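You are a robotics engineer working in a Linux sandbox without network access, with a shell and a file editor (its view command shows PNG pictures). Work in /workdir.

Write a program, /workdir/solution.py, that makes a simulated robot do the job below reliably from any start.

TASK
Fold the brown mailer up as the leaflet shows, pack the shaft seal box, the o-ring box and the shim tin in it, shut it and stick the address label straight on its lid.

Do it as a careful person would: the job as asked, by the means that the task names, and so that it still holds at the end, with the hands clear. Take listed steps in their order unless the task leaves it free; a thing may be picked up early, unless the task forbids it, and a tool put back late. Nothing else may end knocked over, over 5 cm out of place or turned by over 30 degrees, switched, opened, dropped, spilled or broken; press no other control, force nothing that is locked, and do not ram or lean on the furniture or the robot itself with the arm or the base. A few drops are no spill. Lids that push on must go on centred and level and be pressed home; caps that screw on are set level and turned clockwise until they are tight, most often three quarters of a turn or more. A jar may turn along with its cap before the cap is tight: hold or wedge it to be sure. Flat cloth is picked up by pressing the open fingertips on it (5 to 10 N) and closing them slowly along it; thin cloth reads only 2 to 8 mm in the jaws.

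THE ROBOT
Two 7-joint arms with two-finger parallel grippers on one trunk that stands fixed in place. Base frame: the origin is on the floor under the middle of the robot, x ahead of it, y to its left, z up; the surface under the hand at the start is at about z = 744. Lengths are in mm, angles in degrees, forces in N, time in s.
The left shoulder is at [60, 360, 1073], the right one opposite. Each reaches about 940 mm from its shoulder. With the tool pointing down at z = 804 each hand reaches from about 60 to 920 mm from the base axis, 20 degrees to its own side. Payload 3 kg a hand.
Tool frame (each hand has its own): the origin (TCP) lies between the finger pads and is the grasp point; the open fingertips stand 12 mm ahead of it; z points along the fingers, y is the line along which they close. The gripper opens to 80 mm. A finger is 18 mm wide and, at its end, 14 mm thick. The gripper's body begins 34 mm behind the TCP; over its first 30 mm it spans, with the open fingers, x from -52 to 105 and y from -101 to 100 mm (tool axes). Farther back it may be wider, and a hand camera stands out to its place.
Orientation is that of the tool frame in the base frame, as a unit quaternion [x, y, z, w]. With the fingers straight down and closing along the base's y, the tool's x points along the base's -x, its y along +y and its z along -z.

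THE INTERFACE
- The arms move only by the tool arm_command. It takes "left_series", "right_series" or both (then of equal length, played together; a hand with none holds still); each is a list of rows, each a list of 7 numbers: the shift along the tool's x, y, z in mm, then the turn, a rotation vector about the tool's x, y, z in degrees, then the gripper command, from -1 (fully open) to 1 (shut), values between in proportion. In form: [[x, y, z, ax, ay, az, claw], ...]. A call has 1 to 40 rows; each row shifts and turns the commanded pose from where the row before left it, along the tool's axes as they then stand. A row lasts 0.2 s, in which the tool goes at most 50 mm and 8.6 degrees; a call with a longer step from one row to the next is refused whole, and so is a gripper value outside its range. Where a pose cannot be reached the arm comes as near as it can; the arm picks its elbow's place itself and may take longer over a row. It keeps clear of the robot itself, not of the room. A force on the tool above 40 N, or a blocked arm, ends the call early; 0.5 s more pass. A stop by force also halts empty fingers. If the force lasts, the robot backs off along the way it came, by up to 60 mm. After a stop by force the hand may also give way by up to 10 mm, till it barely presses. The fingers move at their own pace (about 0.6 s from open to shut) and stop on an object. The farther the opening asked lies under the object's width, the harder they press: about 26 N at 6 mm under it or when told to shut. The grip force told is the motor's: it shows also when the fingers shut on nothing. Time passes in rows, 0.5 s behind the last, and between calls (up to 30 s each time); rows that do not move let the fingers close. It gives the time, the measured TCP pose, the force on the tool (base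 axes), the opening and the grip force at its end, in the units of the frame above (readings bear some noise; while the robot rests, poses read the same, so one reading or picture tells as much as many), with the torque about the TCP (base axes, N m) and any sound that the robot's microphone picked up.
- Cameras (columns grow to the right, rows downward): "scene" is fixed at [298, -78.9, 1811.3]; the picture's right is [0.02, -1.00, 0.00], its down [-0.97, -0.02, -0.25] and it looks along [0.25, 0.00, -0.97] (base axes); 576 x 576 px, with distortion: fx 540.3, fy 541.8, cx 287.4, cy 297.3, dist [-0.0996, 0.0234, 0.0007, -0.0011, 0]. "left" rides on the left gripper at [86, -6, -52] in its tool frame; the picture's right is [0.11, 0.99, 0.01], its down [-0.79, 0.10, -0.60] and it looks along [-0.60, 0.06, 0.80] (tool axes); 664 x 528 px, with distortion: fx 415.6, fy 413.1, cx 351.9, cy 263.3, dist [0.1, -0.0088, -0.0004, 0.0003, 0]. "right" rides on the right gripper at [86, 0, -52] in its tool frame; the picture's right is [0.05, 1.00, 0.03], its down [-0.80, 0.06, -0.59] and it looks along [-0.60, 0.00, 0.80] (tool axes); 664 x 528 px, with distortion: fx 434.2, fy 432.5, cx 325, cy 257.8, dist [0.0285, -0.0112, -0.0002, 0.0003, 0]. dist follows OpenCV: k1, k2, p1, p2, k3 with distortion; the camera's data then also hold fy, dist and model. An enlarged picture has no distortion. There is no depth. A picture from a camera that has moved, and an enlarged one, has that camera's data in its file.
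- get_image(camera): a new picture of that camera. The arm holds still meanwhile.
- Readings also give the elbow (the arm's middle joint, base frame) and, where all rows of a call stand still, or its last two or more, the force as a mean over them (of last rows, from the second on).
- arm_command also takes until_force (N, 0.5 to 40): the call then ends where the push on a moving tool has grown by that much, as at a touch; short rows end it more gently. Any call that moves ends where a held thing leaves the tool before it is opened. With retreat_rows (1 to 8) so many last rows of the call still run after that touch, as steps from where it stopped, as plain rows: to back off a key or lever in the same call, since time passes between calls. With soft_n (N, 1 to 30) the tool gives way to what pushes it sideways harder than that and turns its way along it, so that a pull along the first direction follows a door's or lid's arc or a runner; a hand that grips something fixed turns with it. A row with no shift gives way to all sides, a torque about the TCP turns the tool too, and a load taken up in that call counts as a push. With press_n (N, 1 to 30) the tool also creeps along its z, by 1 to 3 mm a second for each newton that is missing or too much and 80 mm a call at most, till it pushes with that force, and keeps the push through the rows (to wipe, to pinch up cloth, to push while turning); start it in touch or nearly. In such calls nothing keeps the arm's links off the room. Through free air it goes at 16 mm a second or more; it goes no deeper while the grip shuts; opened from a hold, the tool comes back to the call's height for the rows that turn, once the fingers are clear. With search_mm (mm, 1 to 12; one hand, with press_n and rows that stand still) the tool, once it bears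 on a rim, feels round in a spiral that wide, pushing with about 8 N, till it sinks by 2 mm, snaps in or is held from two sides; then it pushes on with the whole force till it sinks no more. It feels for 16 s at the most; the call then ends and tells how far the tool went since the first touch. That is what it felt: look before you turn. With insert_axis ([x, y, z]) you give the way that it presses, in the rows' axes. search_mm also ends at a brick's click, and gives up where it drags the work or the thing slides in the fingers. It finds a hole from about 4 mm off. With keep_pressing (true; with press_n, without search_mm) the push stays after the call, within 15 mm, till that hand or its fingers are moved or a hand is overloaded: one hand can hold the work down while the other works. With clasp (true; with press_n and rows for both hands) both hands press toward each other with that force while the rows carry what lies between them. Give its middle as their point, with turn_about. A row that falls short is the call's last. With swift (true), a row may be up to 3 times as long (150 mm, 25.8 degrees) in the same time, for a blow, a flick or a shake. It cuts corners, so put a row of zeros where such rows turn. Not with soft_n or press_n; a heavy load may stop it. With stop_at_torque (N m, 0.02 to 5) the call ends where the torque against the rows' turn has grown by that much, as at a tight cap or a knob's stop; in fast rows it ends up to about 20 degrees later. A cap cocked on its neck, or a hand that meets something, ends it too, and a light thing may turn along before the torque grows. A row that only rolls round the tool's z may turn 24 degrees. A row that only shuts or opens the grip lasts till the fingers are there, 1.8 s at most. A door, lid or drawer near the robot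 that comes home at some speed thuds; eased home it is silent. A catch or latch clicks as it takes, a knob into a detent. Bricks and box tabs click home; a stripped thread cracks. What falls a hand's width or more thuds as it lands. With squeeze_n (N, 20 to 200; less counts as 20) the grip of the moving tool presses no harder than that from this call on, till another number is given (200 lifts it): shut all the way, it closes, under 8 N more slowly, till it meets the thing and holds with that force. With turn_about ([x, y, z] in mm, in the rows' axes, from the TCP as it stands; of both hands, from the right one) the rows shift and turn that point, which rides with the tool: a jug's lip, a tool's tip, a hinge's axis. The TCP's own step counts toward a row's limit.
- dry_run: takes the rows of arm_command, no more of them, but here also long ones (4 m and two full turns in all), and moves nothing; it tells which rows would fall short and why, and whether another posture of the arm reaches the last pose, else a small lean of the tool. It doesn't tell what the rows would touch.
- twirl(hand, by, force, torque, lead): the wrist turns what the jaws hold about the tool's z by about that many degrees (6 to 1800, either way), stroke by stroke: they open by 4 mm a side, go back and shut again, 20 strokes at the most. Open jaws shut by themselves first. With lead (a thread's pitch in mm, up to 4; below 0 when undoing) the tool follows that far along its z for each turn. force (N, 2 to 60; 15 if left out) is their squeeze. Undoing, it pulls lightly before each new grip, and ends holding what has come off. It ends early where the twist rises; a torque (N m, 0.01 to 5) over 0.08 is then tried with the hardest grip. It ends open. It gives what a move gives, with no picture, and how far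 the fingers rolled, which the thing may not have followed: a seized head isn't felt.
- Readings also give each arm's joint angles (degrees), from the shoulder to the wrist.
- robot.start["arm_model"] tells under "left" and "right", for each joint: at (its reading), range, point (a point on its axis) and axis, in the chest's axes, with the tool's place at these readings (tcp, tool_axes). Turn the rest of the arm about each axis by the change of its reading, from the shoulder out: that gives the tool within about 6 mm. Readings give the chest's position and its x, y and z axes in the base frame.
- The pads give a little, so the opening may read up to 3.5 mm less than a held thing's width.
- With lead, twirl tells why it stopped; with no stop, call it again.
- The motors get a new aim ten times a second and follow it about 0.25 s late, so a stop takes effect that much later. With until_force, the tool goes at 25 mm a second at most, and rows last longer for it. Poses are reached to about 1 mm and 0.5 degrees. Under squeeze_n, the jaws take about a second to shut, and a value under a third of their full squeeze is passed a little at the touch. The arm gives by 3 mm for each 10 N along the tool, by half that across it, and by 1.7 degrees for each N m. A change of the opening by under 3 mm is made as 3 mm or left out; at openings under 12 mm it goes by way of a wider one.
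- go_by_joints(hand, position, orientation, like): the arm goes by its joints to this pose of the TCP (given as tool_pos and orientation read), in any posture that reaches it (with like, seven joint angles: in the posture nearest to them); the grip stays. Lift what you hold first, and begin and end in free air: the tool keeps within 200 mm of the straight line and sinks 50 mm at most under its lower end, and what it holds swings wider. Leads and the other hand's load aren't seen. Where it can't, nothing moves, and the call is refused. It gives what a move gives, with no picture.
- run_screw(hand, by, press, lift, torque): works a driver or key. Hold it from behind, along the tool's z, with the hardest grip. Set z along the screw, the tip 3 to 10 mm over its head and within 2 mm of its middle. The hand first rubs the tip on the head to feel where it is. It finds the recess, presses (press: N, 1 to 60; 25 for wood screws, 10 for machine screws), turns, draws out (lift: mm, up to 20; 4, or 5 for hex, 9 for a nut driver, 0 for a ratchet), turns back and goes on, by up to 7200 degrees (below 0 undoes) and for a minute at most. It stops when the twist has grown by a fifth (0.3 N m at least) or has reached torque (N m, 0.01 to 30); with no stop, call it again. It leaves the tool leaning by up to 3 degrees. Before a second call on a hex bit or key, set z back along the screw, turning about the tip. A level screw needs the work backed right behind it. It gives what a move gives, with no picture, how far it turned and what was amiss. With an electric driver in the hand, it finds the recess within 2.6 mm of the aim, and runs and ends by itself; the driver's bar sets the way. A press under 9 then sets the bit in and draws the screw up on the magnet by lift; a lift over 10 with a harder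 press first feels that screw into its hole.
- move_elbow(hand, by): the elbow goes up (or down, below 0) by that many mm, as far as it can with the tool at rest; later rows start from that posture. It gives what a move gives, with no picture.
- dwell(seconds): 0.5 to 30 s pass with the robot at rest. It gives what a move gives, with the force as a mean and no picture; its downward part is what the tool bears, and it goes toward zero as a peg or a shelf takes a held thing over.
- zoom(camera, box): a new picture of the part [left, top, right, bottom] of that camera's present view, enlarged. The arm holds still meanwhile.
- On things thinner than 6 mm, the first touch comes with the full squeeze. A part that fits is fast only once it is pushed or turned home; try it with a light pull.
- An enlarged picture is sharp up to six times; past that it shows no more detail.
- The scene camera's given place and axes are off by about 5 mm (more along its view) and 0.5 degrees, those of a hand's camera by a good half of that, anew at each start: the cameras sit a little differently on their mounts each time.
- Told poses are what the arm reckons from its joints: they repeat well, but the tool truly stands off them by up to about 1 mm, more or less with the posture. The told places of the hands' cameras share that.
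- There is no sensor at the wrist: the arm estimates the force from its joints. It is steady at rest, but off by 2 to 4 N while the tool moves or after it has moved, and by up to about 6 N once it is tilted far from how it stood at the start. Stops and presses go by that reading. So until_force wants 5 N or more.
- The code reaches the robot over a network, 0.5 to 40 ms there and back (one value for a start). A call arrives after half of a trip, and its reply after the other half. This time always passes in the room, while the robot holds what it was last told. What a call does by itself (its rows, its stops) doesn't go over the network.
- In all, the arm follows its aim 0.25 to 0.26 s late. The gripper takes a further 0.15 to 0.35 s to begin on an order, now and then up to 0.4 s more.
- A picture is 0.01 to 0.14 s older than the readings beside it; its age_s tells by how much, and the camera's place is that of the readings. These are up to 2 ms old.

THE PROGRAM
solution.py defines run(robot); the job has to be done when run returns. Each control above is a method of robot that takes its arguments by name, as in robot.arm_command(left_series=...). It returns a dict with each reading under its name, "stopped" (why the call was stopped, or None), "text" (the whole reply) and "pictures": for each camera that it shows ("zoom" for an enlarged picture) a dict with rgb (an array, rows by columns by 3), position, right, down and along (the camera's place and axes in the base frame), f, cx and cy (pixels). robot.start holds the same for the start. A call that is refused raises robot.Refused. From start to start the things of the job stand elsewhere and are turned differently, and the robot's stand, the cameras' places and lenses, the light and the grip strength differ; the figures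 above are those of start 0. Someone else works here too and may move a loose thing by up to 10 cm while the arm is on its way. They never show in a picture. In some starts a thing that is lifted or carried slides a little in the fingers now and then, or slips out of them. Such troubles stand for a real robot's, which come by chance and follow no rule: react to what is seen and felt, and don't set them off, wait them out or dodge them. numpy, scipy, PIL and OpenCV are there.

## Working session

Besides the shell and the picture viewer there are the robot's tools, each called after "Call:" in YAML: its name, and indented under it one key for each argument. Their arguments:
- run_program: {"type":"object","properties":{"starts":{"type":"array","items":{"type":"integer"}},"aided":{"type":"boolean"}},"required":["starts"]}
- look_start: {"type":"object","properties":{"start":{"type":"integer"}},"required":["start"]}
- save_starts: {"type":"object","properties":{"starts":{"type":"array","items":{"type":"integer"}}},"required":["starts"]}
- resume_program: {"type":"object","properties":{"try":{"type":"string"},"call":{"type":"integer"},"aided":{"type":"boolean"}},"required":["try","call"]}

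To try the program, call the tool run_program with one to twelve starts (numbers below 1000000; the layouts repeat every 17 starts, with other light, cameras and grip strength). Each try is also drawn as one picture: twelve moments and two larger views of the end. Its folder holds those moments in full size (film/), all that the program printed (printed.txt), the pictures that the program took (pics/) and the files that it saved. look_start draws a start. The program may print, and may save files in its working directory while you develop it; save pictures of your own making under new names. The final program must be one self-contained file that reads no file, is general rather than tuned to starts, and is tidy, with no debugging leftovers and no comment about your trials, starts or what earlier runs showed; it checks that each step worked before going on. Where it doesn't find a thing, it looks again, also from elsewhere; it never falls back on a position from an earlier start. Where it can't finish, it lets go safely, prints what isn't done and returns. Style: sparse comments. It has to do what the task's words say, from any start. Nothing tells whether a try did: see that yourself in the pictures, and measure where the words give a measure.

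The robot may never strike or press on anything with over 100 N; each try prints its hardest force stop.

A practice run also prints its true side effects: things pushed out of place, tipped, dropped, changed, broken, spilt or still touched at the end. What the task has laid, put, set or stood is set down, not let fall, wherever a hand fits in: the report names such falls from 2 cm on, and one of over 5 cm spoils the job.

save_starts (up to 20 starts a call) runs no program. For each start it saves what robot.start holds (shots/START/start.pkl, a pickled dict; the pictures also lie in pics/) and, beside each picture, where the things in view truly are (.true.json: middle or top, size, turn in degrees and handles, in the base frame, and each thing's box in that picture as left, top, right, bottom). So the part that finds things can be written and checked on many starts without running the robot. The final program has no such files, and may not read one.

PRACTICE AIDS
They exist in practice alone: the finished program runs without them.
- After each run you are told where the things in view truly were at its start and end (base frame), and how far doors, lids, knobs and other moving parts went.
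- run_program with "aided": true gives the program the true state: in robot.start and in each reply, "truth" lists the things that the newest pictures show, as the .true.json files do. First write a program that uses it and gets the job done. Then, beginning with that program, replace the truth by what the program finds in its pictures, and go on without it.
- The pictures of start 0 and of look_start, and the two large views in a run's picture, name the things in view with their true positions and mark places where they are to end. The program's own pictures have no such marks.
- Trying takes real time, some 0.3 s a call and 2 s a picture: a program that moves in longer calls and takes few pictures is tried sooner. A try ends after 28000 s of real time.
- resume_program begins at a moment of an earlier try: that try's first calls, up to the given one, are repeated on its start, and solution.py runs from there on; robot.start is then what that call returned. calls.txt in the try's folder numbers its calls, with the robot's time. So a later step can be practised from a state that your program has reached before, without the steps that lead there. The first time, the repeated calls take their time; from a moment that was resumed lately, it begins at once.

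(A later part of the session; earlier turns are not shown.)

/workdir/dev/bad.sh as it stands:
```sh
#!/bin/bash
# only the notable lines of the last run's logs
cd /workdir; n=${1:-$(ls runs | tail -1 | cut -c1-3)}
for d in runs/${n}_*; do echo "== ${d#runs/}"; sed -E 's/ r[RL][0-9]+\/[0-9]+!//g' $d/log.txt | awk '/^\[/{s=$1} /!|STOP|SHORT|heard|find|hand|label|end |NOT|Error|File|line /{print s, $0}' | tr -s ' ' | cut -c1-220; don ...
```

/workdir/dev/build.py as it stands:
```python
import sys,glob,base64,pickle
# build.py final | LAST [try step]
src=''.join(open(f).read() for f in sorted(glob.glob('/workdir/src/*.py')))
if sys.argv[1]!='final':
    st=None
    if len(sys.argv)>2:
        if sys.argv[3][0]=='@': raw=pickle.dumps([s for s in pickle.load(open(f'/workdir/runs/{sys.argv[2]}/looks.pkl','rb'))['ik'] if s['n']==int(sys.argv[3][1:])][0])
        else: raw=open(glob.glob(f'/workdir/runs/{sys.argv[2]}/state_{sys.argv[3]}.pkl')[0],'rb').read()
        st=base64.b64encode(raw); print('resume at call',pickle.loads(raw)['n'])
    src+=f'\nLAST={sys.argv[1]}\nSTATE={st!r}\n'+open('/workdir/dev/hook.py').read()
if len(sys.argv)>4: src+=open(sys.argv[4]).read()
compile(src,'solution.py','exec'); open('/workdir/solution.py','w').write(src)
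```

```bash
cd /workdir && dev/bad.sh 124 | grep -v " look " | cut -c1-150; grep -h "^\[1\]" runs/124_*/log.txt; python3 dev/build.py final && awk 'length>120' solution.py; python3 -c "import solution" && cp solution.py tmp/final_125.py && wc solution.py && python3 -m pyflakes solution.py 2>&1 | head
```

```text
== 124_start1015
[0] #55 find shaft seal box 0.7702702702702703 err (2,1,0,-0) size (3,-2,1)
[0] #55 find shim tin 0.5277777777777778 err (-3,-3,-0,-0) size (3,2,0)
[2] #134 !! the o-ring box is not gripped take clear_for make_room
[12] #612 in hand [ 2.1 2.1 0.2 -0.7 -43.3] 0.90 83 -1 35
[13] label [ 17.7 -2.5 -180. ] [18.5 -1.7 -1. ]
[13] end #657 t982 cpu 69 real 1694
== 124_start1038
[12] #630 in hand [ 0.2 0.7 0.1 -0. -43.4] 0.92 86 -1 10
[13] label [ 20.2 -0.2 -179.4] [20.6 1.1 1. ]
[13] end #679 t1032 cpu 65 real 1740
== 124_start1040
[0] #52 find o-ring box 1.0 err (1,2,-1,-0) size (-3,-4,-1)
[12] #681 in hand [ 3.1 5.9 0.2 -0.7 -42.9] 0.85 87 -1 0
[13] label [ 16.8 0.1 -179.2] [18.7 -0.2 0. ]
[13] end #730 t1094 cpu 77 real 1811
== 124_start1055
[0] #52 find shaft seal box 1.0 err (2,3,-0,0) size (-5,-4,-1)
[0] #52 find o-ring box 1.0 err (2,4,-1,-1) size (-4,-3,-1)
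[1] #73 !! the shaft seal box is not gripped clear_for make_room
[3] #327 STOP row 3 (right hand): the held thing left the tool
[12] #660 in hand [ -2.4 1.9 0.2 -0.2 -43.3] 0.85 85 -1 10
[13] label [ 19.9 -0.2 179.9] [20.2 -1.1 0. ]
[13] end #710 t1070 cpu 64 real 1802
[1] #61 t92 (314,-70,-12) z732.4
[1] #66 t97 (285,-22,-4) z737.2
[1] #58 t88 (265,-25,-6) z747.9
[1] #64 t93 (285,-22,-4) z737.0
 2058 12370 99573 solution.py
python3.13: No module named pyflakes
```

Call:
run_program:
  starts: [830016,830017,830018,830019,830020,830021,830022,830023,830024,830025,830026,830027]

```text
start 830016: the program ran to its end; ended at 991 s after 667 calls; force stops 0; side effects: none; picture: runs/125_start830016/film.png
truly, at the start (base frame, mm): brown mailer middle [427.0, 191.0, 745.0], turned -91.0 degrees; shaft seal box middle [556.0, 434.0, 752.0], turned 62.0 degrees; brown mailer inside top [431.0, 191.0, 746.0], turned -91.0 degrees; o-ring box middle [361.0, 470.0, 751.0], turned 55.0 degrees; shim tin middle [445.0, 505.0, 752.0], turned -96.0 degrees; address label middle [456.0, -200.0, 818.0], turned -78.0 degrees; brown mailer right back ear middle [515.0, 74.0, 745.0], turned to 0.0 degrees (shut 90.0, open 0.0); brown mailer right outer wall middle [425.0, 66.0, 745.0], turned to -0.0 degrees (shut 90.0, open 0.0); brown mailer right wall top middle [425.0, 31.0, 745.0], turned to 0.0 degrees (shut 90.0, open 0.0); brown mailer right inner wall middle [425.0, -4.0, 745.0], turned to 0.0 degrees (shut 90.0, open 0.0); brown mailer right lid wing middle [606.0, 83.0, 745.0], turned to 0.0 degrees (shut 90.0, open 0.0); brown mailer back wall middle [517.0, 190.0, 745.0], turned to -0.0 degrees (shut 90.0, open 0.0); brown mailer right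 front ear middle [336.0, 75.0, 745.0], turned to -0.0 degrees (shut 90.0, open 0.0); brown mailer lid middle [606.0, 189.0, 745.0], turned to -0.0 degrees (shut 90.0, open 0.0); brown mailer front wall middle [336.0, 192.0, 745.0], turned to 0.0 degrees (shut 90.0, open 0.0); label feeder middle [496.0, -191.0, 781.0], turned -78.0 degrees
truly, at the end (base frame, mm): brown mailer middle [529.0, 36.0, 745.0], turned -105.0 degrees; address label middle [523.0, 17.0, 807.0], turned -105.0 degrees; label feeder middle [496.0, -191.0, 781.0], turned -78.0 degrees; brown mailer left wall top middle [552.0, 123.0, 808.0], turned to 83.2 degrees (shut 90.0, open 0.0); brown mailer right wall top middle [505.0, -51.0, 808.0], turned to 79.4 degrees (shut 90.0, open 0.0); brown mailer left outer wall middle [553.0, 126.0, 776.0], turned to 89.6 degrees (shut 90.0, open 0.0); brown mailer left lid wing middle [551.0, 115.0, 782.0], turned to 90.1 degrees (shut 90.0, open 0.0); brown mailer left inner wall middle [551.0, 119.0, 777.0], turned to 96.1 degrees (shut 90.0, open 0.0); brown mailer right outer wall middle [504.0, -54.0, 776.0], turned to 89.7 degrees (shut 90.0, open 0.0); brown mailer right lid wing middle [508.0, -44.0, 782.0], turned to 89.1 degrees (shut 90.0, open 0.0); brown mailer right inner wall middle [506.0, -47.0, 778.0], turned to 99.8 degrees (shut 90.0, open 0.0); brown mailer lid middle [529.0, 36.0, 805.0], turned to 91.3 degrees (shut 90.0, open 0.0); brown mailer front wall middle [472.0, 52.0, 776.0], turned to 89.4 degrees (shut 90.0, open 0.0); brown mailer tuck flap middle [475.0, 51.0, 775.0], turned to 88.3 degrees (shut 90.0, open 0.0); brown mailer back wall middle [585.0, 21.0, 776.0], turned to 90.9 degrees (shut 90.0, open 0.0); mailer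 leaflet middle [873.0, 226.0, 876.0], turned -84.0 degrees
truly, parts that move: brown mailer right back ear turns from 90 (shut) to 0 (open) degrees: 0 at the start, -29.3 to 150.2 on the way, 89.5 at the end; brown mailer right outer wall turns from 90 (shut) to 0 (open) degrees: -0 at the start, -0 to 90.4 on the way, 89.7 at the end; brown mailer right wall top turns from 90 (shut) to 0 (open) degrees: 0 at the start, 0 to 93.5 on the way, 79.4 at the end; brown mailer right inner wall turns from 90 (shut) to 0 (open) degrees: 0 at the start, 0 to 110.3 on the way, 99.8 at the end; brown mailer right lid wing turns from 90 (shut) to 0 (open) degrees: 0 at the start, 0 to 152.3 on the way, 89.1 at the end; brown mailer back wall turns from 90 (shut) to 0 (open) degrees: -0 at the start, -0 to 148.6 on the way, 90.9 at the end; brown mailer right front ear turns from 90 (shut) to 0 (open) degrees: -0 at the start, -0 to 153.8 on the way, 89.5 at the end; brown mailer lid turns from 90 (shut) to 0 (open) degrees: -0 at the start, -115.1 to 91.4 on the way, 91.3 at the end

start 830017: the program ran to its end; ended at 1019 s after 676 calls; force stops 0; side effects: none; picture: runs/125_start830017/film.png
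truly, at the start (base frame, mm): brown mailer middle [428.0, 21.0, 747.0], turned -133.0 degrees; shaft seal box middle [662.0, 98.0, 755.0], turned -39.0 degrees; brown mailer inside top [431.0, 19.0, 749.0], turned -133.0 degrees; o-ring box middle [685.0, 197.0, 754.0], turned 125.0 degrees; shim tin middle [495.0, 338.0, 754.0], turned -146.0 degrees; address label middle [561.0, -312.0, 821.0], turned -131.0 degrees; brown mailer lid middle [560.0, -100.0, 747.0], turned to -0.0 degrees (shut 90.0, open 0.0); brown mailer tuck flap middle [623.0, -158.0, 747.0], turned to -0.0 degrees (shut 90.0, open 0.0); brown mailer right lid wing middle [489.0, -178.0, 747.0], turned to 0.0 degrees (shut 90.0, open 0.0); brown mailer left inner wall middle [559.0, 164.0, 747.0], turned to 0.0 degrees (shut 90.0, open 0.0); brown mailer left front ear middle [441.0, 167.0, 747.0], turned to -0.0 degrees (shut 90.0, open 0.0); brown mailer left wall top middle [536.0, 139.0, 747.0], turned to 0.0 degrees (shut 90.0, open 0.0); label feeder middle [592.0, -338.0, 783.0], turned -131.0 degrees; brown mailer back wall middle [495.0, -40.0, 747.0], turned to -0.0 degrees (shut 90.0, open 0.0); brown mailer left lid wing middle [632.0, -23.0, 747.0], turned to 0.0 degrees (shut 90.0, open 0.0); brown mailer left outer wall middle [513.0, 113.0, 747.0], turned to -0.0 degrees (shut 90.0, open 0.0)
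truly, at the end (base frame, mm): address label middle [517.0, 21.0, 809.0], turned -106.0 degrees; label feeder middle [592.0, -338.0, 783.0], turned -131.0 degrees; brown mailer left wall top middle [548.0, 125.0, 811.0], turned to 81.5 degrees (shut 90.0, open 0.0); brown mailer right wall top middle [498.0, -48.0, 811.0], turned to 80.8 degrees (shut 90.0, open 0.0); brown mailer left outer wall middle [549.0, 129.0, 779.0], turned to 89.6 degrees (shut 90.0, open 0.0); brown mailer left lid wing middle [546.0, 117.0, 784.0], turned to 90.7 degrees (shut 90.0, open 0.0); brown mailer left inner wall middle [547.0, 122.0, 780.0], turned to 97.7 degrees (shut 90.0, open 0.0); brown mailer right outer wall middle [497.0, -51.0, 779.0], turned to 89.6 degrees (shut 90.0, open 0.0); brown mailer right lid wing middle [501.0, -41.0, 784.0], turned to 89.1 degrees (shut 90.0, open 0.0); brown mailer right inner wall middle [499.0, -44.0, 780.0], turned to 98.5 degrees (shut 90.0, open 0.0); brown mailer lid middle [523.0, 39.0, 808.0], turned to 91.3 degrees (shut 90.0, open 0.0); brown mailer front wall middle [466.0, 55.0, 778.0], turned to 89.4 degrees (shut 90.0, open 0.0); brown mailer tuck flap middle [469.0, 54.0, 777.0], turned to 88.3 degrees (shut 90.0, open 0.0); brown mailer back wall middle [579.0, 23.0, 779.0], turned to 91.0 degrees (shut 90.0, open 0.0); mailer leaflet middle [870.0, -139.0, 878.0], turned -103.0 degrees
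truly, parts that move: brown mailer lid turns from 90 (shut) to 0 (open) degrees: -0 at the start, -116.8 to 91.5 on the way, 91.3 at the end; brown mailer tuck flap turns from 90 (shut) to 0 (open) degrees: -0 at the start, -0.5 to 133.3 on the way, 88.3 at the end; brown mailer right lid wing turns from 90 (shut) to 0 (open) degrees: 0 at the start, 0 to 148 on the way, 89.1 at the end; brown mailer left inner wall turns from 90 (shut) to 0 (open) degrees: 0 at the start, 0 to 110.2 on the way, 97.7 at the end; brown mailer left front ear turns from 90 (shut) to 0 (open) degrees: -0 at the start, -0 to 153 on the way, 89.5 at the end; brown mailer left wall top turns from 90 (shut) to 0 (open) degrees: 0 at the start, -0.2 to 99.4 on the way, 81.5 at the end; brown mailer back wall turns from 90 (shut) to 0 (open) degrees: -0 at the start, -0 to 149.6 on the way, 91 at the end; brown mailer left lid wing turns from 90 (shut) to 0 (open) degrees: 0 at the start, -0.3 to 155.4 on the way, 90.7 at the end
Trying to raise the back wall: the shim tin slipped out

start 830018: the program ran to its end; ended at 998 s after 651 calls; force stops 1, the hardest at 40 N; side effects: none; picture: runs/125_start830018/film.png
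truly, at the start (base frame, mm): brown mailer middle [544.0, -34.0, 748.0], turned -107.0 degrees; shaft seal box middle [747.0, 170.0, 756.0], turned 139.0 degrees; brown mailer inside top [548.0, -35.0, 750.0], turned -107.0 degrees; o-ring box middle [519.0, 348.0, 756.0], turned 135.0 degrees; shim tin middle [700.0, 289.0, 756.0], turned 71.0 degrees; address label middle [570.0, -322.0, 822.0], turned -106.0 degrees; label feeder middle [609.0, -333.0, 784.0], turned -106.0 degrees; brown mailer right back ear middle [595.0, -171.0, 748.0], turned to 0.0 degrees (shut 90.0, open 0.0); brown mailer right lid wing middle [685.0, -188.0, 748.0], turned to 0.0 degrees (shut 90.0, open 0.0); brown mailer right wall top middle [497.0, -186.0, 748.0], turned to 0.0 degrees (shut 90.0, open 0.0); brown mailer right outer wall middle [507.0, -153.0, 748.0], turned to -0.0 degrees (shut 90.0, open 0.0); brown mailer right inner wall middle [486.0, -219.0, 748.0], turned to 0.0 degrees (shut 90.0, open 0.0); brown mailer back wall middle [631.0, -61.0, 748.0], turned to -0.0 degrees (shut 90.0, open 0.0); brown mailer lid middle [716.0, -87.0, 748.0], turned to -0.0 degrees (shut 90.0, open 0.0); brown mailer right front ear middle [424.0, -118.0, 748.0], turned to -0.0 degrees (shut 90.0, open 0.0); brown mailer tuck flap middle [797.0, -113.0, 748.0], turned to -0.0 degrees (shut 90.0, open 0.0)
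truly, at the end (base frame, mm): brown mailer middle [525.0, 9.0, 748.0], turned -106.0 degrees; address label middle [519.0, -9.0, 811.0], turned -106.0 degrees; label feeder middle [609.0, -334.0, 784.0], turned -105.0 degrees; brown mailer left wall top middle [550.0, 96.0, 812.0], turned to 82.0 degrees (shut 90.0, open 0.0); brown mailer right wall top middle [499.0, -77.0, 812.0], turned to 80.4 degrees (shut 90.0, open 0.0); brown mailer left front ear middle [519.0, 105.0, 779.0], turned to 89.5 degrees (shut 90.0, open 0.0); brown mailer left outer wall middle [551.0, 99.0, 780.0], turned to 89.6 degrees (shut 90.0, open 0.0); brown mailer left lid wing middle [549.0, 88.0, 786.0], turned to 90.5 degrees (shut 90.0, open 0.0); brown mailer left inner wall middle [549.0, 92.0, 781.0], turned to 97.3 degrees (shut 90.0, open 0.0); brown mailer right outer wall middle [498.0, -80.0, 780.0], turned to 89.6 degrees (shut 90.0, open 0.0); brown mailer right lid wing middle [503.0, -68.0, 786.0], turned to 93.7 degrees (shut 90.0, open 0.0); brown mailer right inner wall middle [500.0, -74.0, 781.0], turned to 98.8 degrees (shut 90.0, open 0.0); brown mailer lid middle [525.0, 9.0, 809.0], turned to 91.3 degrees (shut 90.0, open 0.0); brown mailer front wall middle [468.0, 26.0, 780.0], turned to 89.4 degrees (shut 90.0, open 0.0); brown mailer tuck flap middle [471.0, 25.0, 779.0], turned to 88.3 degrees (shut 90.0, open 0.0); brown mailer back wall middle [581.0, -7.0, 780.0], turned to 91.0 degrees (shut 90.0, open 0.0)
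truly, parts that move: brown mailer right back ear turns from 90 (shut) to 0 (open) degrees: 0 at the start, -38.8 to 150.7 on the way, 89.5 at the end; brown mailer right lid wing turns from 90 (shut) to 0 (open) degrees: 0 at the start, 0 to 158.7 on the way, 93.7 at the end; brown mailer right wall top turns from 90 (shut) to 0 (open) degrees: 0 at the start, -0.1 to 98.7 on the way, 80.4 at the end; brown mailer right outer wall turns from 90 (shut) to 0 (open) degrees: -0 at the start, -0 to 90.4 on the way, 89.6 at the end; brown mailer right inner wall turns from 90 (shut) to 0 (open) degrees: 0 at the start, 0 to 109.9 on the way, 98.8 at the end; brown mailer back wall turns from 90 (shut) to 0 (open) degrees: -0 at the start, -0.1 to 150.9 on the way, 91 at the end; brown mailer lid turns from 90 (shut) to 0 (open) degrees: -0 at the start, -117.4 to 91.3 on the way, 91.3 at the end; brown mailer right front ear turns from 90 (shut) to 0 (open) degrees: -0 at the start, -0 to 154.8 on the way, 89.5 at the end
While packing, the shim tin slipped out
Trying to pack the shim tin: the shim tin is not in the mailer

start 830019: the program ran to its end; ended at 913 s after 616 calls; force stops 1, the hardest at 40 N; side effects: none; picture: runs/125_start830019/film.png
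truly, at the start (base frame, mm): brown mailer middle [562.0, -6.0, 743.0], turned -120.0 degrees; shaft seal box middle [830.0, 296.0, 750.0], turned 180.0 degrees; brown mailer inside top [566.0, -8.0, 744.0], turned -120.0 degrees; o-ring box middle [757.0, 395.0, 750.0], turned -178.0 degrees; shim tin middle [783.0, 175.0, 749.0], turned -115.0 degrees; address label middle [566.0, -310.0, 816.0], turned -92.0 degrees; brown mailer right back ear middle [580.0, -151.0, 743.0], turned to 0.0 degrees (shut 90.0, open 0.0); brown mailer right outer wall middle [499.0, -114.0, 743.0], turned to -0.0 degrees (shut 90.0, open 0.0); brown mailer right wall top middle [481.0, -144.0, 743.0], turned to 0.0 degrees (shut 90.0, open 0.0); brown mailer right inner wall middle [464.0, -173.0, 743.0], turned to 0.0 degrees (shut 90.0, open 0.0); label feeder middle [606.0, -312.0, 779.0], turned -92.0 degrees; brown mailer right lid wing middle [664.0, -188.0, 743.0], turned to 0.0 degrees (shut 90.0, open 0.0); brown mailer back wall middle [640.0, -52.0, 743.0], turned to -0.0 degrees (shut 90.0, open 0.0); brown mailer right front ear middle [426.0, -61.0, 743.0], turned to -0.0 degrees (shut 90.0, open 0.0); brown mailer lid middle [717.0, -97.0, 743.0], turned to -0.0 degrees (shut 90.0, open 0.0); brown mailer front wall middle [484.0, 40.0, 743.0], turned to 0.0 degrees (shut 90.0, open 0.0)
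truly, at the end (base frame, mm): brown mailer middle [527.0, 11.0, 743.0], turned -106.0 degrees; address label middle [522.0, -11.0, 805.0], turned -106.0 degrees; label feeder middle [606.0, -312.0, 779.0], turned -92.0 degrees; brown mailer left wall top middle [552.0, 97.0, 806.0], turned to 84.2 degrees (shut 90.0, open 0.0); brown mailer right wall top middle [502.0, -76.0, 806.0], turned to 81.3 degrees (shut 90.0, open 0.0); brown mailer left outer wall middle [553.0, 101.0, 775.0], turned to 89.6 degrees (shut 90.0, open 0.0); brown mailer left lid wing middle [551.0, 89.0, 780.0], turned to 89.9 degrees (shut 90.0, open 0.0); brown mailer left inner wall middle [551.0, 94.0, 775.0], turned to 95.1 degrees (shut 90.0, open 0.0); brown mailer right outer wall middle [502.0, -79.0, 775.0], turned to 89.6 degrees (shut 90.0, open 0.0); brown mailer right lid wing middle [505.0, -68.0, 780.0], turned to 90.3 degrees (shut 90.0, open 0.0); brown mailer right inner wall middle [504.0, -72.0, 776.0], turned to 98.0 degrees (shut 90.0, open 0.0); brown mailer right front ear middle [471.0, -67.0, 773.0], turned to 89.5 degrees (shut 90.0, open 0.0); brown mailer lid middle [528.0, 11.0, 803.0], turned to 91.2 degrees (shut 90.0, open 0.0); brown mailer front wall middle [470.0, 27.0, 774.0], turned to 89.3 degrees (shut 90.0, open 0.0); brown mailer tuck flap middle [473.0, 26.0, 773.0], turned to 88.4 degrees (shut 90.0, open 0.0); brown mailer back wall middle [583.0, -5.0, 774.0], turned to 91.1 degrees (shut 90.0, open 0.0)
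truly, parts that move: brown mailer right back ear turns from 90 (shut) to 0 (open) degrees: 0 at the start, -35.9 to 148.4 on the way, 89.5 at the end; brown mailer right outer wall turns from 90 (shut) to 0 (open) degrees: -0 at the start, -0 to 90.4 on the way, 89.6 at the end; brown mailer right wall top turns from 90 (shut) to 0 (open) degrees: 0 at the start, 0 to 98.3 on the way, 81.3 at the end; brown mailer right inner wall turns from 90 (shut) to 0 (open) degrees: 0 at the start, 0 to 109.3 on the way, 98 at the end; brown mailer right lid wing turns from 90 (shut) to 0 (open) degrees: 0 at the start, 0 to 153.4 on the way, 90.3 at the end; brown mailer back wall turns from 90 (shut) to 0 (open) degrees: -0 at the start, -0 to 150.2 on the way, 91.1 at the end; brown mailer right front ear turns from 90 (shut) to 0 (open) degrees: -0 at the start, -0 to 152 on the way, 89.5 at the end; brown mailer lid turns from 90 (shut) to 0 (open) degrees: -0 at the start, -116.9 to 91.5 on the way, 91.2 at the end

start 830020: the program ran to its end; ended at 966 s after 642 calls; force stops 0; side effects: none; picture: runs/125_start830020/film.png
truly, at the start (base frame, mm): brown mailer middle [430.0, -71.0, 734.0], turned -106.0 degrees; shaft seal box middle [740.0, 35.0, 741.0], turned 50.0 degrees; brown mailer inside top [434.0, -72.0, 735.0], turned -106.0 degrees; o-ring box middle [686.0, 101.0, 741.0], turned -1.0 degrees; shim tin middle [547.0, 313.0, 741.0], turned -61.0 degrees; address label middle [523.0, -415.0, 807.0], turned -83.0 degrees; label feeder middle [563.0, -410.0, 770.0], turned -83.0 degrees; brown mailer right lid wing middle [575.0, -221.0, 734.0], turned to 0.0 degrees (shut 90.0, open 0.0); brown mailer right back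 ear middle [485.0, -207.0, 734.0], turned to 0.0 degrees (shut 90.0, open 0.0); brown mailer tuck flap middle [685.0, -142.0, 734.0], turned to -0.0 degrees (shut 90.0, open 0.0); brown mailer lid middle [603.0, -119.0, 734.0], turned to -0.0 degrees (shut 90.0, open 0.0); brown mailer left inner wall middle [483.0, 116.0, 734.0], turned to 0.0 degrees (shut 90.0, open 0.0); mailer leaflet middle [868.0, -224.0, 865.0], turned -104.0 degrees; brown mailer left wall top middle [473.0, 83.0, 734.0], turned to 0.0 degrees (shut 90.0, open 0.0); brown mailer back wall middle [517.0, -95.0, 734.0], turned to -0.0 degrees (shut 90.0, open 0.0); brown mailer left outer wall middle [464.0, 50.0, 734.0], turned to -0.0 degrees (shut 90.0, open 0.0)
truly, at the end (base frame, mm): brown mailer middle [497.0, 41.0, 734.0], turned -121.0 degrees; address label middle [485.0, 24.0, 796.0], turned -121.0 degrees; brown mailer left wall top middle [543.0, 118.0, 797.0], turned to 84.4 degrees (shut 90.0, open 0.0); label feeder middle [563.0, -410.0, 770.0], turned -83.0 degrees; brown mailer right wall top middle [450.0, -36.0, 797.0], turned to 80.7 degrees (shut 90.0, open 0.0); brown mailer left outer wall middle [545.0, 121.0, 766.0], turned to 89.6 degrees (shut 90.0, open 0.0); brown mailer left lid wing middle [540.0, 111.0, 771.0], turned to 89.3 degrees (shut 90.0, open 0.0); brown mailer left inner wall middle [541.0, 115.0, 766.0], turned to 94.9 degrees (shut 90.0, open 0.0); brown mailer right outer wall middle [448.0, -39.0, 766.0], turned to 89.6 degrees (shut 90.0, open 0.0); brown mailer right lid wing middle [455.0, -29.0, 771.0], turned to 91.6 degrees (shut 90.0, open 0.0); brown mailer right inner wall middle [452.0, -33.0, 767.0], turned to 98.6 degrees (shut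 90.0, open 0.0); brown mailer lid middle [497.0, 41.0, 794.0], turned to 91.2 degrees (shut 90.0, open 0.0); brown mailer front wall middle [446.0, 72.0, 765.0], turned to 89.3 degrees (shut 90.0, open 0.0); brown mailer tuck flap middle [448.0, 70.0, 764.0], turned to 88.4 degrees (shut 90.0, open 0.0); brown mailer back wall middle [547.0, 11.0, 765.0], turned to 91.1 degrees (shut 90.0, open 0.0)
truly, parts that move: brown mailer right lid wing turns from 90 (shut) to 0 (open) degrees: 0 at the start, 0 to 156 on the way, 91.6 at the end; brown mailer right back ear turns from 90 (shut) to 0 (open) degrees: 0 at the start, -35.1 to 151.8 on the way, 89.5 at the end; brown mailer tuck flap turns from 90 (shut) to 0 (open) degrees: -0 at the start, -0.8 to 133.2 on the way, 88.4 at the end; brown mailer lid turns from 90 (shut) to 0 (open) degrees: -0 at the start, -117 to 91.5 on the way, 91.2 at the end; brown mailer left inner wall turns from 90 (shut) to 0 (open) degrees: 0 at the start, 0 to 103.7 on the way, 94.9 at the end; brown mailer left wall top turns from 90 (shut) to 0 (open) degrees: 0 at the start, -0.3 to 98.9 on the way, 84.4 at the end; brown mailer back wall turns from 90 (shut) to 0 (open) degrees: -0 at the start, -0.1 to 150 on the way, 91.1 at the end; brown mailer left outer wall turns from 90 (shut) to 0 (open) degrees: -0 at the start, -0 to 90 on the way, 89.6 at the end

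start 830021: the program ran to its end; ended at 976 s after 633 calls; force stops 0; side effects: none; picture: runs/125_start830021/film.png
truly, at the start (base frame, mm): brown mailer middle [561.0, -79.0, 739.0], turned -61.0 degrees; shaft seal box middle [776.0, 191.0, 747.0], turned -49.0 degrees; brown mailer inside top [565.0, -78.0, 741.0], turned -61.0 degrees; o-ring box middle [508.0, 230.0, 746.0], turned -28.0 degrees; shim tin middle [658.0, 246.0, 746.0], turned 53.0 degrees; address label middle [679.0, -348.0, 813.0], turned -109.0 degrees; label feeder middle [718.0, -361.0, 775.0], turned -109.0 degrees; brown mailer right inner wall middle [656.0, -249.0, 739.0], turned to 0.0 degrees (shut 90.0, open 0.0); brown mailer right wall top middle [639.0, -219.0, 739.0], turned to 0.0 degrees (shut 90.0, open 0.0); brown mailer right outer wall middle [622.0, -189.0, 739.0], turned to -0.0 degrees (shut 90.0, open 0.0); brown mailer right front ear middle [540.0, -224.0, 739.0], turned to -0.0 degrees (shut 90.0, open 0.0); brown mailer right back ear middle [696.0, -138.0, 739.0], turned to 0.0 degrees (shut 90.0, open 0.0); brown mailer front wall middle [482.0, -123.0, 739.0], turned to 0.0 degrees (shut 90.0, open 0.0); brown mailer left inner wall middle [467.0, 90.0, 739.0], turned to 0.0 degrees (shut 90.0, open 0.0); brown mailer back wall middle [641.0, -35.0, 739.0], turned to -0.0 degrees (shut 90.0, open 0.0); brown mailer right lid wing middle [770.0, -84.0, 739.0], turned to 0.0 degrees (shut 90.0, open 0.0)
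truly, at the end (base frame, mm): brown mailer middle [530.0, 38.0, 739.0], turned -106.0 degrees; address label middle [525.0, 21.0, 802.0], turned -106.0 degrees; brown mailer left wall top middle [556.0, 125.0, 803.0], turned to 81.8 degrees (shut 90.0, open 0.0); brown mailer right wall top middle [505.0, -48.0, 803.0], turned to 80.9 degrees (shut 90.0, open 0.0); brown mailer left outer wall middle [557.0, 128.0, 771.0], turned to 89.6 degrees (shut 90.0, open 0.0); brown mailer left lid wing middle [554.0, 117.0, 777.0], turned to 89.1 degrees (shut 90.0, open 0.0); brown mailer left inner wall middle [555.0, 121.0, 772.0], turned to 97.5 degrees (shut 90.0, open 0.0); brown mailer right outer wall middle [504.0, -51.0, 771.0], turned to 89.6 degrees (shut 90.0, open 0.0); brown mailer right lid wing middle [508.0, -40.0, 777.0], turned to 90.7 degrees (shut 90.0, open 0.0); brown mailer right inner wall middle [506.0, -45.0, 772.0], turned to 98.4 degrees (shut 90.0, open 0.0); label feeder middle [718.0, -361.0, 775.0], turned -109.0 degrees; brown mailer right front ear middle [473.0, -39.0, 770.0], turned to 89.5 degrees (shut 90.0, open 0.0); brown mailer lid middle [531.0, 38.0, 800.0], turned to 91.3 degrees (shut 90.0, open 0.0); brown mailer front wall middle [473.0, 55.0, 771.0], turned to 89.4 degrees (shut 90.0, open 0.0); brown mailer tuck flap middle [476.0, 54.0, 770.0], turned to 88.3 degrees (shut 90.0, open 0.0); brown mailer back wall middle [587.0, 22.0, 771.0], turned to 91.0 degrees (shut 90.0, open 0.0)
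truly, parts that move: brown mailer right inner wall turns from 90 (shut) to 0 (open) degrees: 0 at the start, 0 to 110.1 on the way, 98.4 at the end; brown mailer right wall top turns from 90 (shut) to 0 (open) degrees: 0 at the start, -0.1 to 98.7 on the way, 80.9 at the end; brown mailer right outer wall turns from 90 (shut) to 0 (open) degrees: -0 at the start, -0.1 to 90.4 on the way, 89.6 at the end; brown mailer right front ear turns from 90 (shut) to 0 (open) degrees: -0 at the start, -0 to 151.8 on the way, 89.5 at the end; brown mailer right back ear turns from 90 (shut) to 0 (open) degrees: 0 at the start, -31.1 to 152.2 on the way, 89.5 at the end; brown mailer front wall turns from 90 (shut) to 0 (open) degrees: 0 at the start, 0 to 127.6 on the way, 89.4 at the end; brown mailer left inner wall turns from 90 (shut) to 0 (open) degrees: 0 at the start, 0 to 110 on the way, 97.5 at the end; brown mailer back wall turns from 90 (shut) to 0 (open) degrees: -0 at the start, -0 to 149 on the way, 91 at the end

start 830022: the program ran to its end; ended at 1103 s after 740 calls; force stops 0; side effects: none; picture: runs/125_start830022/film.png
truly, at the start (base frame, mm): brown mailer middle [509.0, -57.0, 746.0], turned -81.0 degrees; shaft seal box middle [648.0, 323.0, 754.0], turned 12.0 degrees; brown mailer inside top [512.0, -56.0, 747.0], turned -81.0 degrees; o-ring box middle [796.0, 110.0, 752.0], turned 170.0 degrees; shim tin middle [636.0, 228.0, 753.0], turned 161.0 degrees; address label middle [618.0, -300.0, 819.0], turned -106.0 degrees; brown mailer left inner wall middle [478.0, 135.0, 746.0], turned to 0.0 degrees (shut 90.0, open 0.0); label feeder middle [656.0, -311.0, 782.0], turned -106.0 degrees; brown mailer right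 inner wall middle [539.0, -249.0, 746.0], turned to 0.0 degrees (shut 90.0, open 0.0); brown mailer right wall top middle [533.0, -215.0, 746.0], turned to 0.0 degrees (shut 90.0, open 0.0); brown mailer right outer wall middle [528.0, -180.0, 746.0], turned to -0.0 degrees (shut 90.0, open 0.0); brown mailer left wall top middle [484.0, 101.0, 746.0], turned to 0.0 degrees (shut 90.0, open 0.0); brown mailer right back ear middle [615.0, -158.0, 746.0], turned to 0.0 degrees (shut 90.0, open 0.0); brown mailer right front ear middle [439.0, -186.0, 746.0], turned to -0.0 degrees (shut 90.0, open 0.0); brown mailer left outer wall middle [489.0, 67.0, 746.0], turned to -0.0 degrees (shut 90.0, open 0.0); brown mailer left front ear middle [402.0, 44.0, 746.0], turned to -0.0 degrees (shut 90.0, open 0.0)
truly, at the end (base frame, mm): brown mailer middle [622.0, 73.0, 746.0], turned -90.0 degrees; shaft seal box middle [654.0, 99.0, 757.0], turned 91.0 degrees; brown mailer inside top [626.0, 73.0, 747.0], turned -90.0 degrees; o-ring box middle [618.0, 41.0, 755.0], turned -180.0 degrees; shim tin middle [583.0, 359.0, 766.0], turned 118.0 degrees; address label middle [618.0, -300.0, 819.0], turned -106.0 degrees; label feeder middle [656.0, -311.0, 782.0], turned -106.0 degrees; brown mailer right wall top middle [623.0, -17.0, 809.0], turned to 80.9 degrees (shut 90.0, open 0.0); brown mailer left wall top middle [622.0, 163.0, 809.0], turned to 81.3 degrees (shut 90.0, open 0.0); brown mailer left lid wing middle [731.0, 158.0, 847.0], turned to 84.0 degrees (shut 90.0, open 0.0); brown mailer right lid wing middle [732.0, -8.0, 847.0], turned to 90.6 degrees (shut 90.0, open 0.0); brown mailer right outer wall middle [623.0, -21.0, 778.0], turned to 89.6 degrees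 (shut 90.0, open 0.0); brown mailer left outer wall middle [622.0, 166.0, 778.0], turned to 89.6 degrees (shut 90.0, open 0.0); brown mailer right front ear middle [590.0, -18.0, 776.0], turned to 89.5 degrees (shut 90.0, open 0.0); brown mailer right inner wall middle [622.0, -14.0, 779.0], turned to 98.4 degrees (shut 90.0, open 0.0); brown mailer left inner wall middle [622.0, 159.0, 779.0], turned to 97.9 degrees (shut 90.0, open 0.0)
truly, parts that move: brown mailer left inner wall turns from 90 (shut) to 0 (open) degrees: 0 at the start, 0 to 109.5 on the way, 97.9 at the end; brown mailer right inner wall turns from 90 (shut) to 0 (open) degrees: 0 at the start, -0.1 to 109.8 on the way, 98.4 at the end; brown mailer right wall top turns from 90 (shut) to 0 (open) degrees: 0 at the start, -0.1 to 98.6 on the way, 80.9 at the end; brown mailer right outer wall turns from 90 (shut) to 0 (open) degrees: -0 at the start, -0 to 90.4 on the way, 89.6 at the end; brown mailer left wall top turns from 90 (shut) to 0 (open) degrees: 0 at the start, -0.2 to 98.8 on the way, 81.3 at the end; brown mailer right back ear turns from 90 (shut) to 0 (open) degrees: 0 at the start, -35.3 to 151.9 on the way, 89.5 at the end; brown mailer right front ear turns from 90 (shut) to 0 (open) degrees: -0 at the start, -0 to 152 on the way, 89.5 at the end; brown mailer left outer wall turns from 90 (shut) to 0 (open) degrees: -0 at the start, -0 to 90.1 on the way, 89.6 at the end
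While packing, the shaft seal box slipped out
Trying to pack the shaft seal box: the shaft seal box is not in the mailer
While packing, the shim tin slipped out
Trying to pack the shim tin: the shim tin is not in the mailer
Trying to pack the shim tin: the shim tin is not found
Trying to pack the shim tin: the shim tin is not found
Trying to pack the shim tin: the shim tin is not found
Not done: pack the shim tin; shut the lid; lay the label on the lid; press label and lid down

start 830023: the program ran to its end; ended at 1015 s after 688 calls; force stops 1, the hardest at 40 N; side effects: none; picture: runs/125_start830023/film.png
truly, at the start (base frame, mm): brown mailer middle [474.0, 74.0, 745.0], turned -68.0 degrees; shaft seal box middle [616.0, 368.0, 752.0], turned 80.0 degrees; brown mailer inside top [478.0, 76.0, 746.0], turned -68.0 degrees; o-ring box middle [500.0, 524.0, 752.0], turned 4.0 degrees; shim tin middle [378.0, 438.0, 752.0], turned 157.0 degrees; address label middle [635.0, -177.0, 819.0], turned -94.0 degrees; brown mailer right lid wing middle [681.0, 46.0, 745.0], turned to 0.0 degrees (shut 90.0, open 0.0); brown mailer right back ear middle [601.0, 1.0, 745.0], turned to 0.0 degrees (shut 90.0, open 0.0); label feeder middle [676.0, -180.0, 781.0], turned -94.0 degrees; brown mailer lid middle [640.0, 143.0, 745.0], turned to -0.0 degrees (shut 90.0, open 0.0); brown mailer back wall middle [558.0, 109.0, 745.0], turned to -0.0 degrees (shut 90.0, open 0.0); brown mailer right outer wall middle [522.0, -41.0, 745.0], turned to -0.0 degrees (shut 90.0, open 0.0); brown mailer right wall top middle [535.0, -73.0, 745.0], turned to 0.0 degrees (shut 90.0, open 0.0); brown mailer right inner wall middle [548.0, -105.0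, 745.0], turned to 0.0 degrees (shut 90.0, open 0.0); brown mailer left inner wall middle [400.0, 254.0, 745.0], turned to 0.0 degrees (shut 90.0, open 0.0); brown mailer left wall top middle [413.0, 222.0, 745.0], turned to 0.0 degrees (shut 90.0, open 0.0)
truly, at the end (base frame, mm): brown mailer middle [530.0, 38.0, 745.0], turned -107.0 degrees; address label middle [524.0, 19.0, 807.0], turned -106.0 degrees; brown mailer left wall top middle [556.0, 125.0, 808.0], turned to 85.8 degrees (shut 90.0, open 0.0); brown mailer right wall top middle [505.0, -48.0, 809.0], turned to 80.5 degrees (shut 90.0, open 0.0); label feeder middle [676.0, -180.0, 781.0], turned -94.0 degrees; brown mailer left outer wall middle [557.0, 128.0, 777.0], turned to 89.6 degrees (shut 90.0, open 0.0); brown mailer left lid wing middle [554.0, 117.0, 782.0], turned to 89.1 degrees (shut 90.0, open 0.0); brown mailer left inner wall middle [555.0, 121.0, 778.0], turned to 93.5 degrees (shut 90.0, open 0.0); brown mailer right outer wall middle [504.0, -52.0, 777.0], turned to 89.6 degrees (shut 90.0, open 0.0); brown mailer right lid wing middle [508.0, -41.0, 782.0], turned to 89.1 degrees (shut 90.0, open 0.0); brown mailer right inner wall middle [506.0, -45.0, 778.0], turned to 98.8 degrees (shut 90.0, open 0.0); brown mailer lid middle [531.0, 38.0, 806.0], turned to 91.2 degrees (shut 90.0, open 0.0); brown mailer front wall middle [473.0, 55.0, 776.0], turned to 89.3 degrees (shut 90.0, open 0.0); brown mailer tuck flap middle [476.0, 54.0, 775.0], turned to 88.4 degrees (shut 90.0, open 0.0); brown mailer back wall middle [586.0, 21.0, 777.0], turned to 91.1 degrees (shut 90.0, open 0.0)
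truly, parts that move: brown mailer right lid wing turns from 90 (shut) to 0 (open) degrees: 0 at the start, 0 to 146 on the way, 89.1 at the end; brown mailer right back ear turns from 90 (shut) to 0 (open) degrees: 0 at the start, -36.4 to 151.3 on the way, 89.5 at the end; brown mailer lid turns from 90 (shut) to 0 (open) degrees: -0 at the start, -116.7 to 91.5 on the way, 91.2 at the end; brown mailer back wall turns from 90 (shut) to 0 (open) degrees: -0 at the start, -0.3 to 150.3 on the way, 91.1 at the end; brown mailer right outer wall turns from 90 (shut) to 0 (open) degrees: -0 at the start, -0.8 to 90.4 on the way, 89.6 at the end; brown mailer right wall top turns from 90 (shut) to 0 (open) degrees: 0 at the start, 0 to 98.5 on the way, 80.5 at the end; brown mailer right inner wall turns from 90 (shut) to 0 (open) degrees: 0 at the start, 0 to 109.7 on the way, 98.8 at the end; brown mailer left inner wall turns from 90 (shut) to 0 (open) degrees: 0 at the start, -0.1 to 110.1 on the way, 93.5 at the end
Trying to raise the back wall: the back wall did not come up
Trying to raise the back wall: a pose was out of reach
Trying to raise the back wall: a pose was out of reach

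start 830024: the program ran to its end; ended at 1043 s after 688 calls; force stops 0; side effects: none; picture: runs/125_start830024/film.png
truly, at the start (base frame, mm): brown mailer middle [581.0, 110.0, 742.0], turned -67.0 degrees; shaft seal box middle [753.0, 467.0, 750.0], turned 95.0 degrees; brown mailer inside top [585.0, 112.0, 743.0], turned -67.0 degrees; o-ring box middle [635.0, 385.0, 748.0], turned 128.0 degrees; shim tin middle [528.0, 385.0, 749.0], turned -80.0 degrees; address label middle [738.0, -91.0, 815.0], turned -117.0 degrees; brown mailer right front ear middle [544.0, -32.0, 742.0], turned to -0.0 degrees (shut 90.0, open 0.0); brown mailer right outer wall middle [630.0, -5.0, 742.0], turned to -0.0 degrees (shut 90.0, open 0.0); brown mailer right wall top middle [643.0, -38.0, 742.0], turned to 0.0 degrees (shut 90.0, open 0.0); brown mailer left inner wall middle [507.0, 289.0, 742.0], turned to 0.0 degrees (shut 90.0, open 0.0); brown mailer right inner wall middle [656.0, -69.0, 742.0], turned to 0.0 degrees (shut 90.0, open 0.0); brown mailer left wall top middle [520.0, 258.0, 742.0], turned to 0.0 degrees (shut 90.0, open 0.0); brown mailer front wall middle [498.0, 75.0, 742.0], turned to 0.0 degrees (shut 90.0, open 0.0); brown mailer right back ear middle [708.0, 37.0, 742.0], turned to 0.0 degrees (shut 90.0, open 0.0); brown mailer left outer wall middle [533.0, 225.0, 742.0], turned to -0.0 degrees (shut 90.0, open 0.0); label feeder middle [774.0, -109.0, 778.0], turned -117.0 degrees
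truly, at the end (base frame, mm): brown mailer middle [524.0, 190.0, 742.0], turned -121.0 degrees; address label middle [514.0, 174.0, 804.0], turned -122.0 degrees; brown mailer left wall top middle [571.0, 267.0, 805.0], turned to 84.2 degrees (shut 90.0, open 0.0); brown mailer right wall top middle [477.0, 113.0, 805.0], turned to 81.7 degrees (shut 90.0, open 0.0); brown mailer left lid wing middle [567.0, 260.0, 779.0], turned to 89.3 degrees (shut 90.0, open 0.0); brown mailer left outer wall middle [573.0, 270.0, 773.0], turned to 89.6 degrees (shut 90.0, open 0.0); brown mailer left inner wall middle [569.0, 264.0, 774.0], turned to 95.1 degrees (shut 90.0, open 0.0); brown mailer right outer wall middle [475.0, 110.0, 773.0], turned to 89.6 degrees (shut 90.0, open 0.0); brown mailer right lid wing middle [481.0, 120.0, 779.0], turned to 89.9 degrees (shut 90.0, open 0.0); brown mailer right inner wall middle [479.0, 116.0, 775.0], turned to 97.6 degrees (shut 90.0, open 0.0); brown mailer lid middle [524.0, 190.0, 802.0], turned to 91.1 degrees (shut 90.0, open 0.0); brown mailer front wall middle [473.0, 221.0, 773.0], turned to 89.2 degrees (shut 90.0, open 0.0); brown mailer tuck flap middle [476.0, 220.0, 772.0], turned to 88.5 degrees (shut 90.0, open 0.0); label feeder middle [774.0, -109.0, 778.0], turned -117.0 degrees; brown mailer back wall middle [573.0, 160.0, 773.0], turned to 91.2 degrees (shut 90.0, open 0.0)
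truly, parts that move: brown mailer right front ear turns from 90 (shut) to 0 (open) degrees: -0 at the start, -0 to 152.3 on the way, 89.5 at the end; brown mailer right outer wall turns from 90 (shut) to 0 (open) degrees: -0 at the start, -0.1 to 90.4 on the way, 89.6 at the end; brown mailer right wall top turns from 90 (shut) to 0 (open) degrees: 0 at the start, -0.2 to 99 on the way, 81.7 at the end; brown mailer left inner wall turns from 90 (shut) to 0 (open) degrees: 0 at the start, -0.1 to 109.2 on the way, 95.1 at the end; brown mailer right inner wall turns from 90 (shut) to 0 (open) degrees: 0 at the start, 0 to 109.7 on the way, 97.6 at the end; brown mailer left wall top turns from 90 (shut) to 0 (open) degrees: 0 at the start, 0 to 99.1 on the way, 84.2 at the end; brown mailer front wall turns from 90 (shut) to 0 (open) degrees: 0 at the start, 0 to 127.6 on the way, 89.2 at the end; brown mailer right back ear turns from 90 (shut) to 0 (open) degrees: 0 at the start, -35 to 152 on the way, 89.5 at the end
Trying to pack the shim tin: the shim tin is not gripped

start 830025: the program ran to its end; ended at 943 s after 630 calls; force stops 0; side effects: none; picture: runs/125_start830025/film.png
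truly, at the start (base frame, mm): brown mailer middle [491.0, -153.0, 746.0], turned -80.0 degrees; shaft seal box middle [556.0, 132.0, 754.0], turned -136.0 degrees; brown mailer inside top [495.0, -152.0, 747.0], turned -80.0 degrees; o-ring box middle [678.0, 228.0, 753.0], turned -42.0 degrees; shim tin middle [584.0, 208.0, 752.0], turned -35.0 degrees; address label middle [621.0, -365.0, 819.0], turned -129.0 degrees; brown mailer right outer wall middle [513.0, -276.0, 746.0], turned to -0.0 degrees (shut 90.0, open 0.0); brown mailer right front ear middle [424.0, -283.0, 746.0], turned to -0.0 degrees (shut 90.0, open 0.0); brown mailer right wall top middle [519.0, -310.0, 746.0], turned to 0.0 degrees (shut 90.0, open 0.0); brown mailer right inner wall middle [525.0, -344.0, 746.0], turned to 0.0 degrees (shut 90.0, open 0.0); brown mailer front wall middle [402.0, -169.0, 746.0], turned to 0.0 degrees (shut 90.0, open 0.0); brown mailer right back ear middle [599.0, -251.0, 746.0], turned to 0.0 degrees (shut 90.0, open 0.0); brown mailer back wall middle [580.0, -136.0, 746.0], turned to -0.0 degrees (shut 90.0, open 0.0); label feeder middle [653.0, -390.0, 782.0], turned -129.0 degrees; brown mailer left lid wing middle [649.0, -17.0, 746.0], turned to 0.0 degrees (shut 90.0, open 0.0); brown mailer left inner wall middle [456.0, 38.0, 746.0], turned to 0.0 degrees (shut 90.0, open 0.0)
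truly, at the end (base frame, mm): brown mailer middle [527.0, 37.0, 746.0], turned -106.0 degrees; address label middle [520.0, 18.0, 808.0], turned -106.0 degrees; brown mailer left wall top middle [552.0, 124.0, 809.0], turned to 88.6 degrees (shut 90.0, open 0.0); brown mailer right wall top middle [501.0, -50.0, 809.0], turned to 80.9 degrees (shut 90.0, open 0.0); brown mailer left outer wall middle [553.0, 127.0, 777.0], turned to 89.6 degrees (shut 90.0, open 0.0); brown mailer left lid wing middle [550.0, 116.0, 783.0], turned to 89.9 degrees (shut 90.0, open 0.0); label feeder middle [653.0, -390.0, 782.0], turned -129.0 degrees; brown mailer left inner wall middle [551.0, 120.0, 778.0], turned to 90.8 degrees (shut 90.0, open 0.0); brown mailer right outer wall middle [500.0, -53.0, 777.0], turned to 89.6 degrees (shut 90.0, open 0.0); brown mailer right lid wing middle [504.0, -42.0, 783.0], turned to 89.1 degrees (shut 90.0, open 0.0); brown mailer right inner wall middle [502.0, -46.0, 779.0], turned to 98.4 degrees (shut 90.0, open 0.0); brown mailer right front ear middle [469.0, -40.0, 776.0], turned to 89.5 degrees (shut 90.0, open 0.0); brown mailer lid middle [527.0, 37.0, 806.0], turned to 91.1 degrees (shut 90.0, open 0.0); brown mailer front wall middle [469.0, 54.0, 777.0], turned to 89.2 degrees (shut 90.0, open 0.0); brown mailer tuck flap middle [472.0, 53.0, 776.0], turned to 88.5 degrees (shut 90.0, open 0.0); brown mailer back wall middle [583.0, 21.0, 777.0], turned to 91.2 degrees (shut 90.0, open 0.0)
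truly, parts that move: brown mailer right outer wall turns from 90 (shut) to 0 (open) degrees: -0 at the start, -0.1 to 90.4 on the way, 89.6 at the end; brown mailer right front ear turns from 90 (shut) to 0 (open) degrees: -0 at the start, -0 to 152.2 on the way, 89.5 at the end; brown mailer right wall top turns from 90 (shut) to 0 (open) degrees: 0 at the start, -0.1 to 98.3 on the way, 80.9 at the end; brown mailer right inner wall turns from 90 (shut) to 0 (open) degrees: 0 at the start, 0 to 109 on the way, 98.4 at the end; brown mailer front wall turns from 90 (shut) to 0 (open) degrees: 0 at the start, 0 to 127.9 on the way, 89.2 at the end; brown mailer right back ear turns from 90 (shut) to 0 (open) degrees: 0 at the start, -38.5 to 150.6 on the way, 89.5 at the end; brown mailer back wall turns from 90 (shut) to 0 (open) degrees: -0 at the start, -0 to 150.9 on the way, 91.2 at the end; brown mailer left lid wing turns from 90 (shut) to 0 (open) degrees: 0 at the start, -0.6 to 155.7 on the way, 89.9 at the end

start 830026: the program ran to its end; ended at 1042 s after 689 calls; force stops 0; side effects: none; picture: runs/125_start830026/film.png
truly, at the start (base frame, mm): brown mailer middle [491.0, 109.0, 738.0], turned -174.0 degrees; shaft seal box middle [460.0, 314.0, 746.0], turned 170.0 degrees; brown mailer inside top [492.0, 105.0, 740.0], turned -174.0 degrees; o-ring box middle [638.0, 330.0, 746.0], turned -61.0 degrees; shim tin middle [386.0, 312.0, 746.0], turned -145.0 degrees; address label middle [342.0, -312.0, 812.0], turned -103.0 degrees; brown mailer right lid wing middle [406.0, -82.0, 738.0], turned to 0.0 degrees (shut 90.0, open 0.0); brown mailer front wall middle [481.0, 198.0, 738.0], turned to 0.0 degrees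 (shut 90.0, open 0.0); brown mailer right back ear middle [385.0, 8.0, 738.0], turned to 0.0 degrees (shut 90.0, open 0.0); brown mailer lid middle [511.0, -70.0, 738.0], turned to -0.0 degrees (shut 90.0, open 0.0); brown mailer back wall middle [501.0, 19.0, 738.0], turned to -0.0 degrees (shut 90.0, open 0.0); brown mailer left front ear middle [597.0, 210.0, 738.0], turned to -0.0 degrees (shut 90.0, open 0.0); brown mailer right front ear middle [366.0, 185.0, 738.0], turned to -0.0 degrees (shut 90.0, open 0.0); brown mailer tuck flap middle [520.0, -154.0, 738.0], turned to -0.0 degrees (shut 90.0, open 0.0); brown mailer right outer wall middle [367.0, 95.0, 738.0], turned to -0.0 degrees (shut 90.0, open 0.0); brown mailer right wall top middle [332.0, 91.0, 738.0], turned to -0.0 degrees (shut 90.0, open 0.0)
truly, at the end (base frame, mm): brown mailer middle [530.0, -53.0, 738.0], turned -106.0 degrees; address label middle [525.0, -70.0, 801.0], turned -106.0 degrees; label feeder middle [382.0, -321.0, 774.0], turned -103.0 degrees; brown mailer left wall top middle [555.0, 33.0, 802.0], turned to 81.8 degrees (shut 90.0, open 0.0); brown mailer right wall top middle [505.0, -140.0, 802.0], turned to 79.4 degrees (shut 90.0, open 0.0); brown mailer left outer wall middle [556.0, 36.0, 770.0], turned to 89.6 degrees (shut 90.0, open 0.0); brown mailer left lid wing middle [553.0, 25.0, 776.0], turned to 90.7 degrees (shut 90.0, open 0.0); brown mailer left inner wall middle [554.0, 30.0, 771.0], turned to 97.4 degrees (shut 90.0, open 0.0); brown mailer right outer wall middle [504.0, -143.0, 770.0], turned to 89.7 degrees (shut 90.0, open 0.0); brown mailer right lid wing middle [508.0, -133.0, 776.0], turned to 89.3 degrees (shut 90.0, open 0.0); brown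 mailer right inner wall middle [506.0, -136.0, 772.0], turned to 99.9 degrees (shut 90.0, open 0.0); brown mailer lid middle [530.0, -54.0, 799.0], turned to 91.1 degrees (shut 90.0, open 0.0); brown mailer front wall middle [473.0, -37.0, 770.0], turned to 89.2 degrees (shut 90.0, open 0.0); brown mailer tuck flap middle [476.0, -38.0, 769.0], turned to 88.5 degrees (shut 90.0, open 0.0); brown mailer back wall middle [586.0, -70.0, 770.0], turned to 91.2 degrees (shut 90.0, open 0.0)
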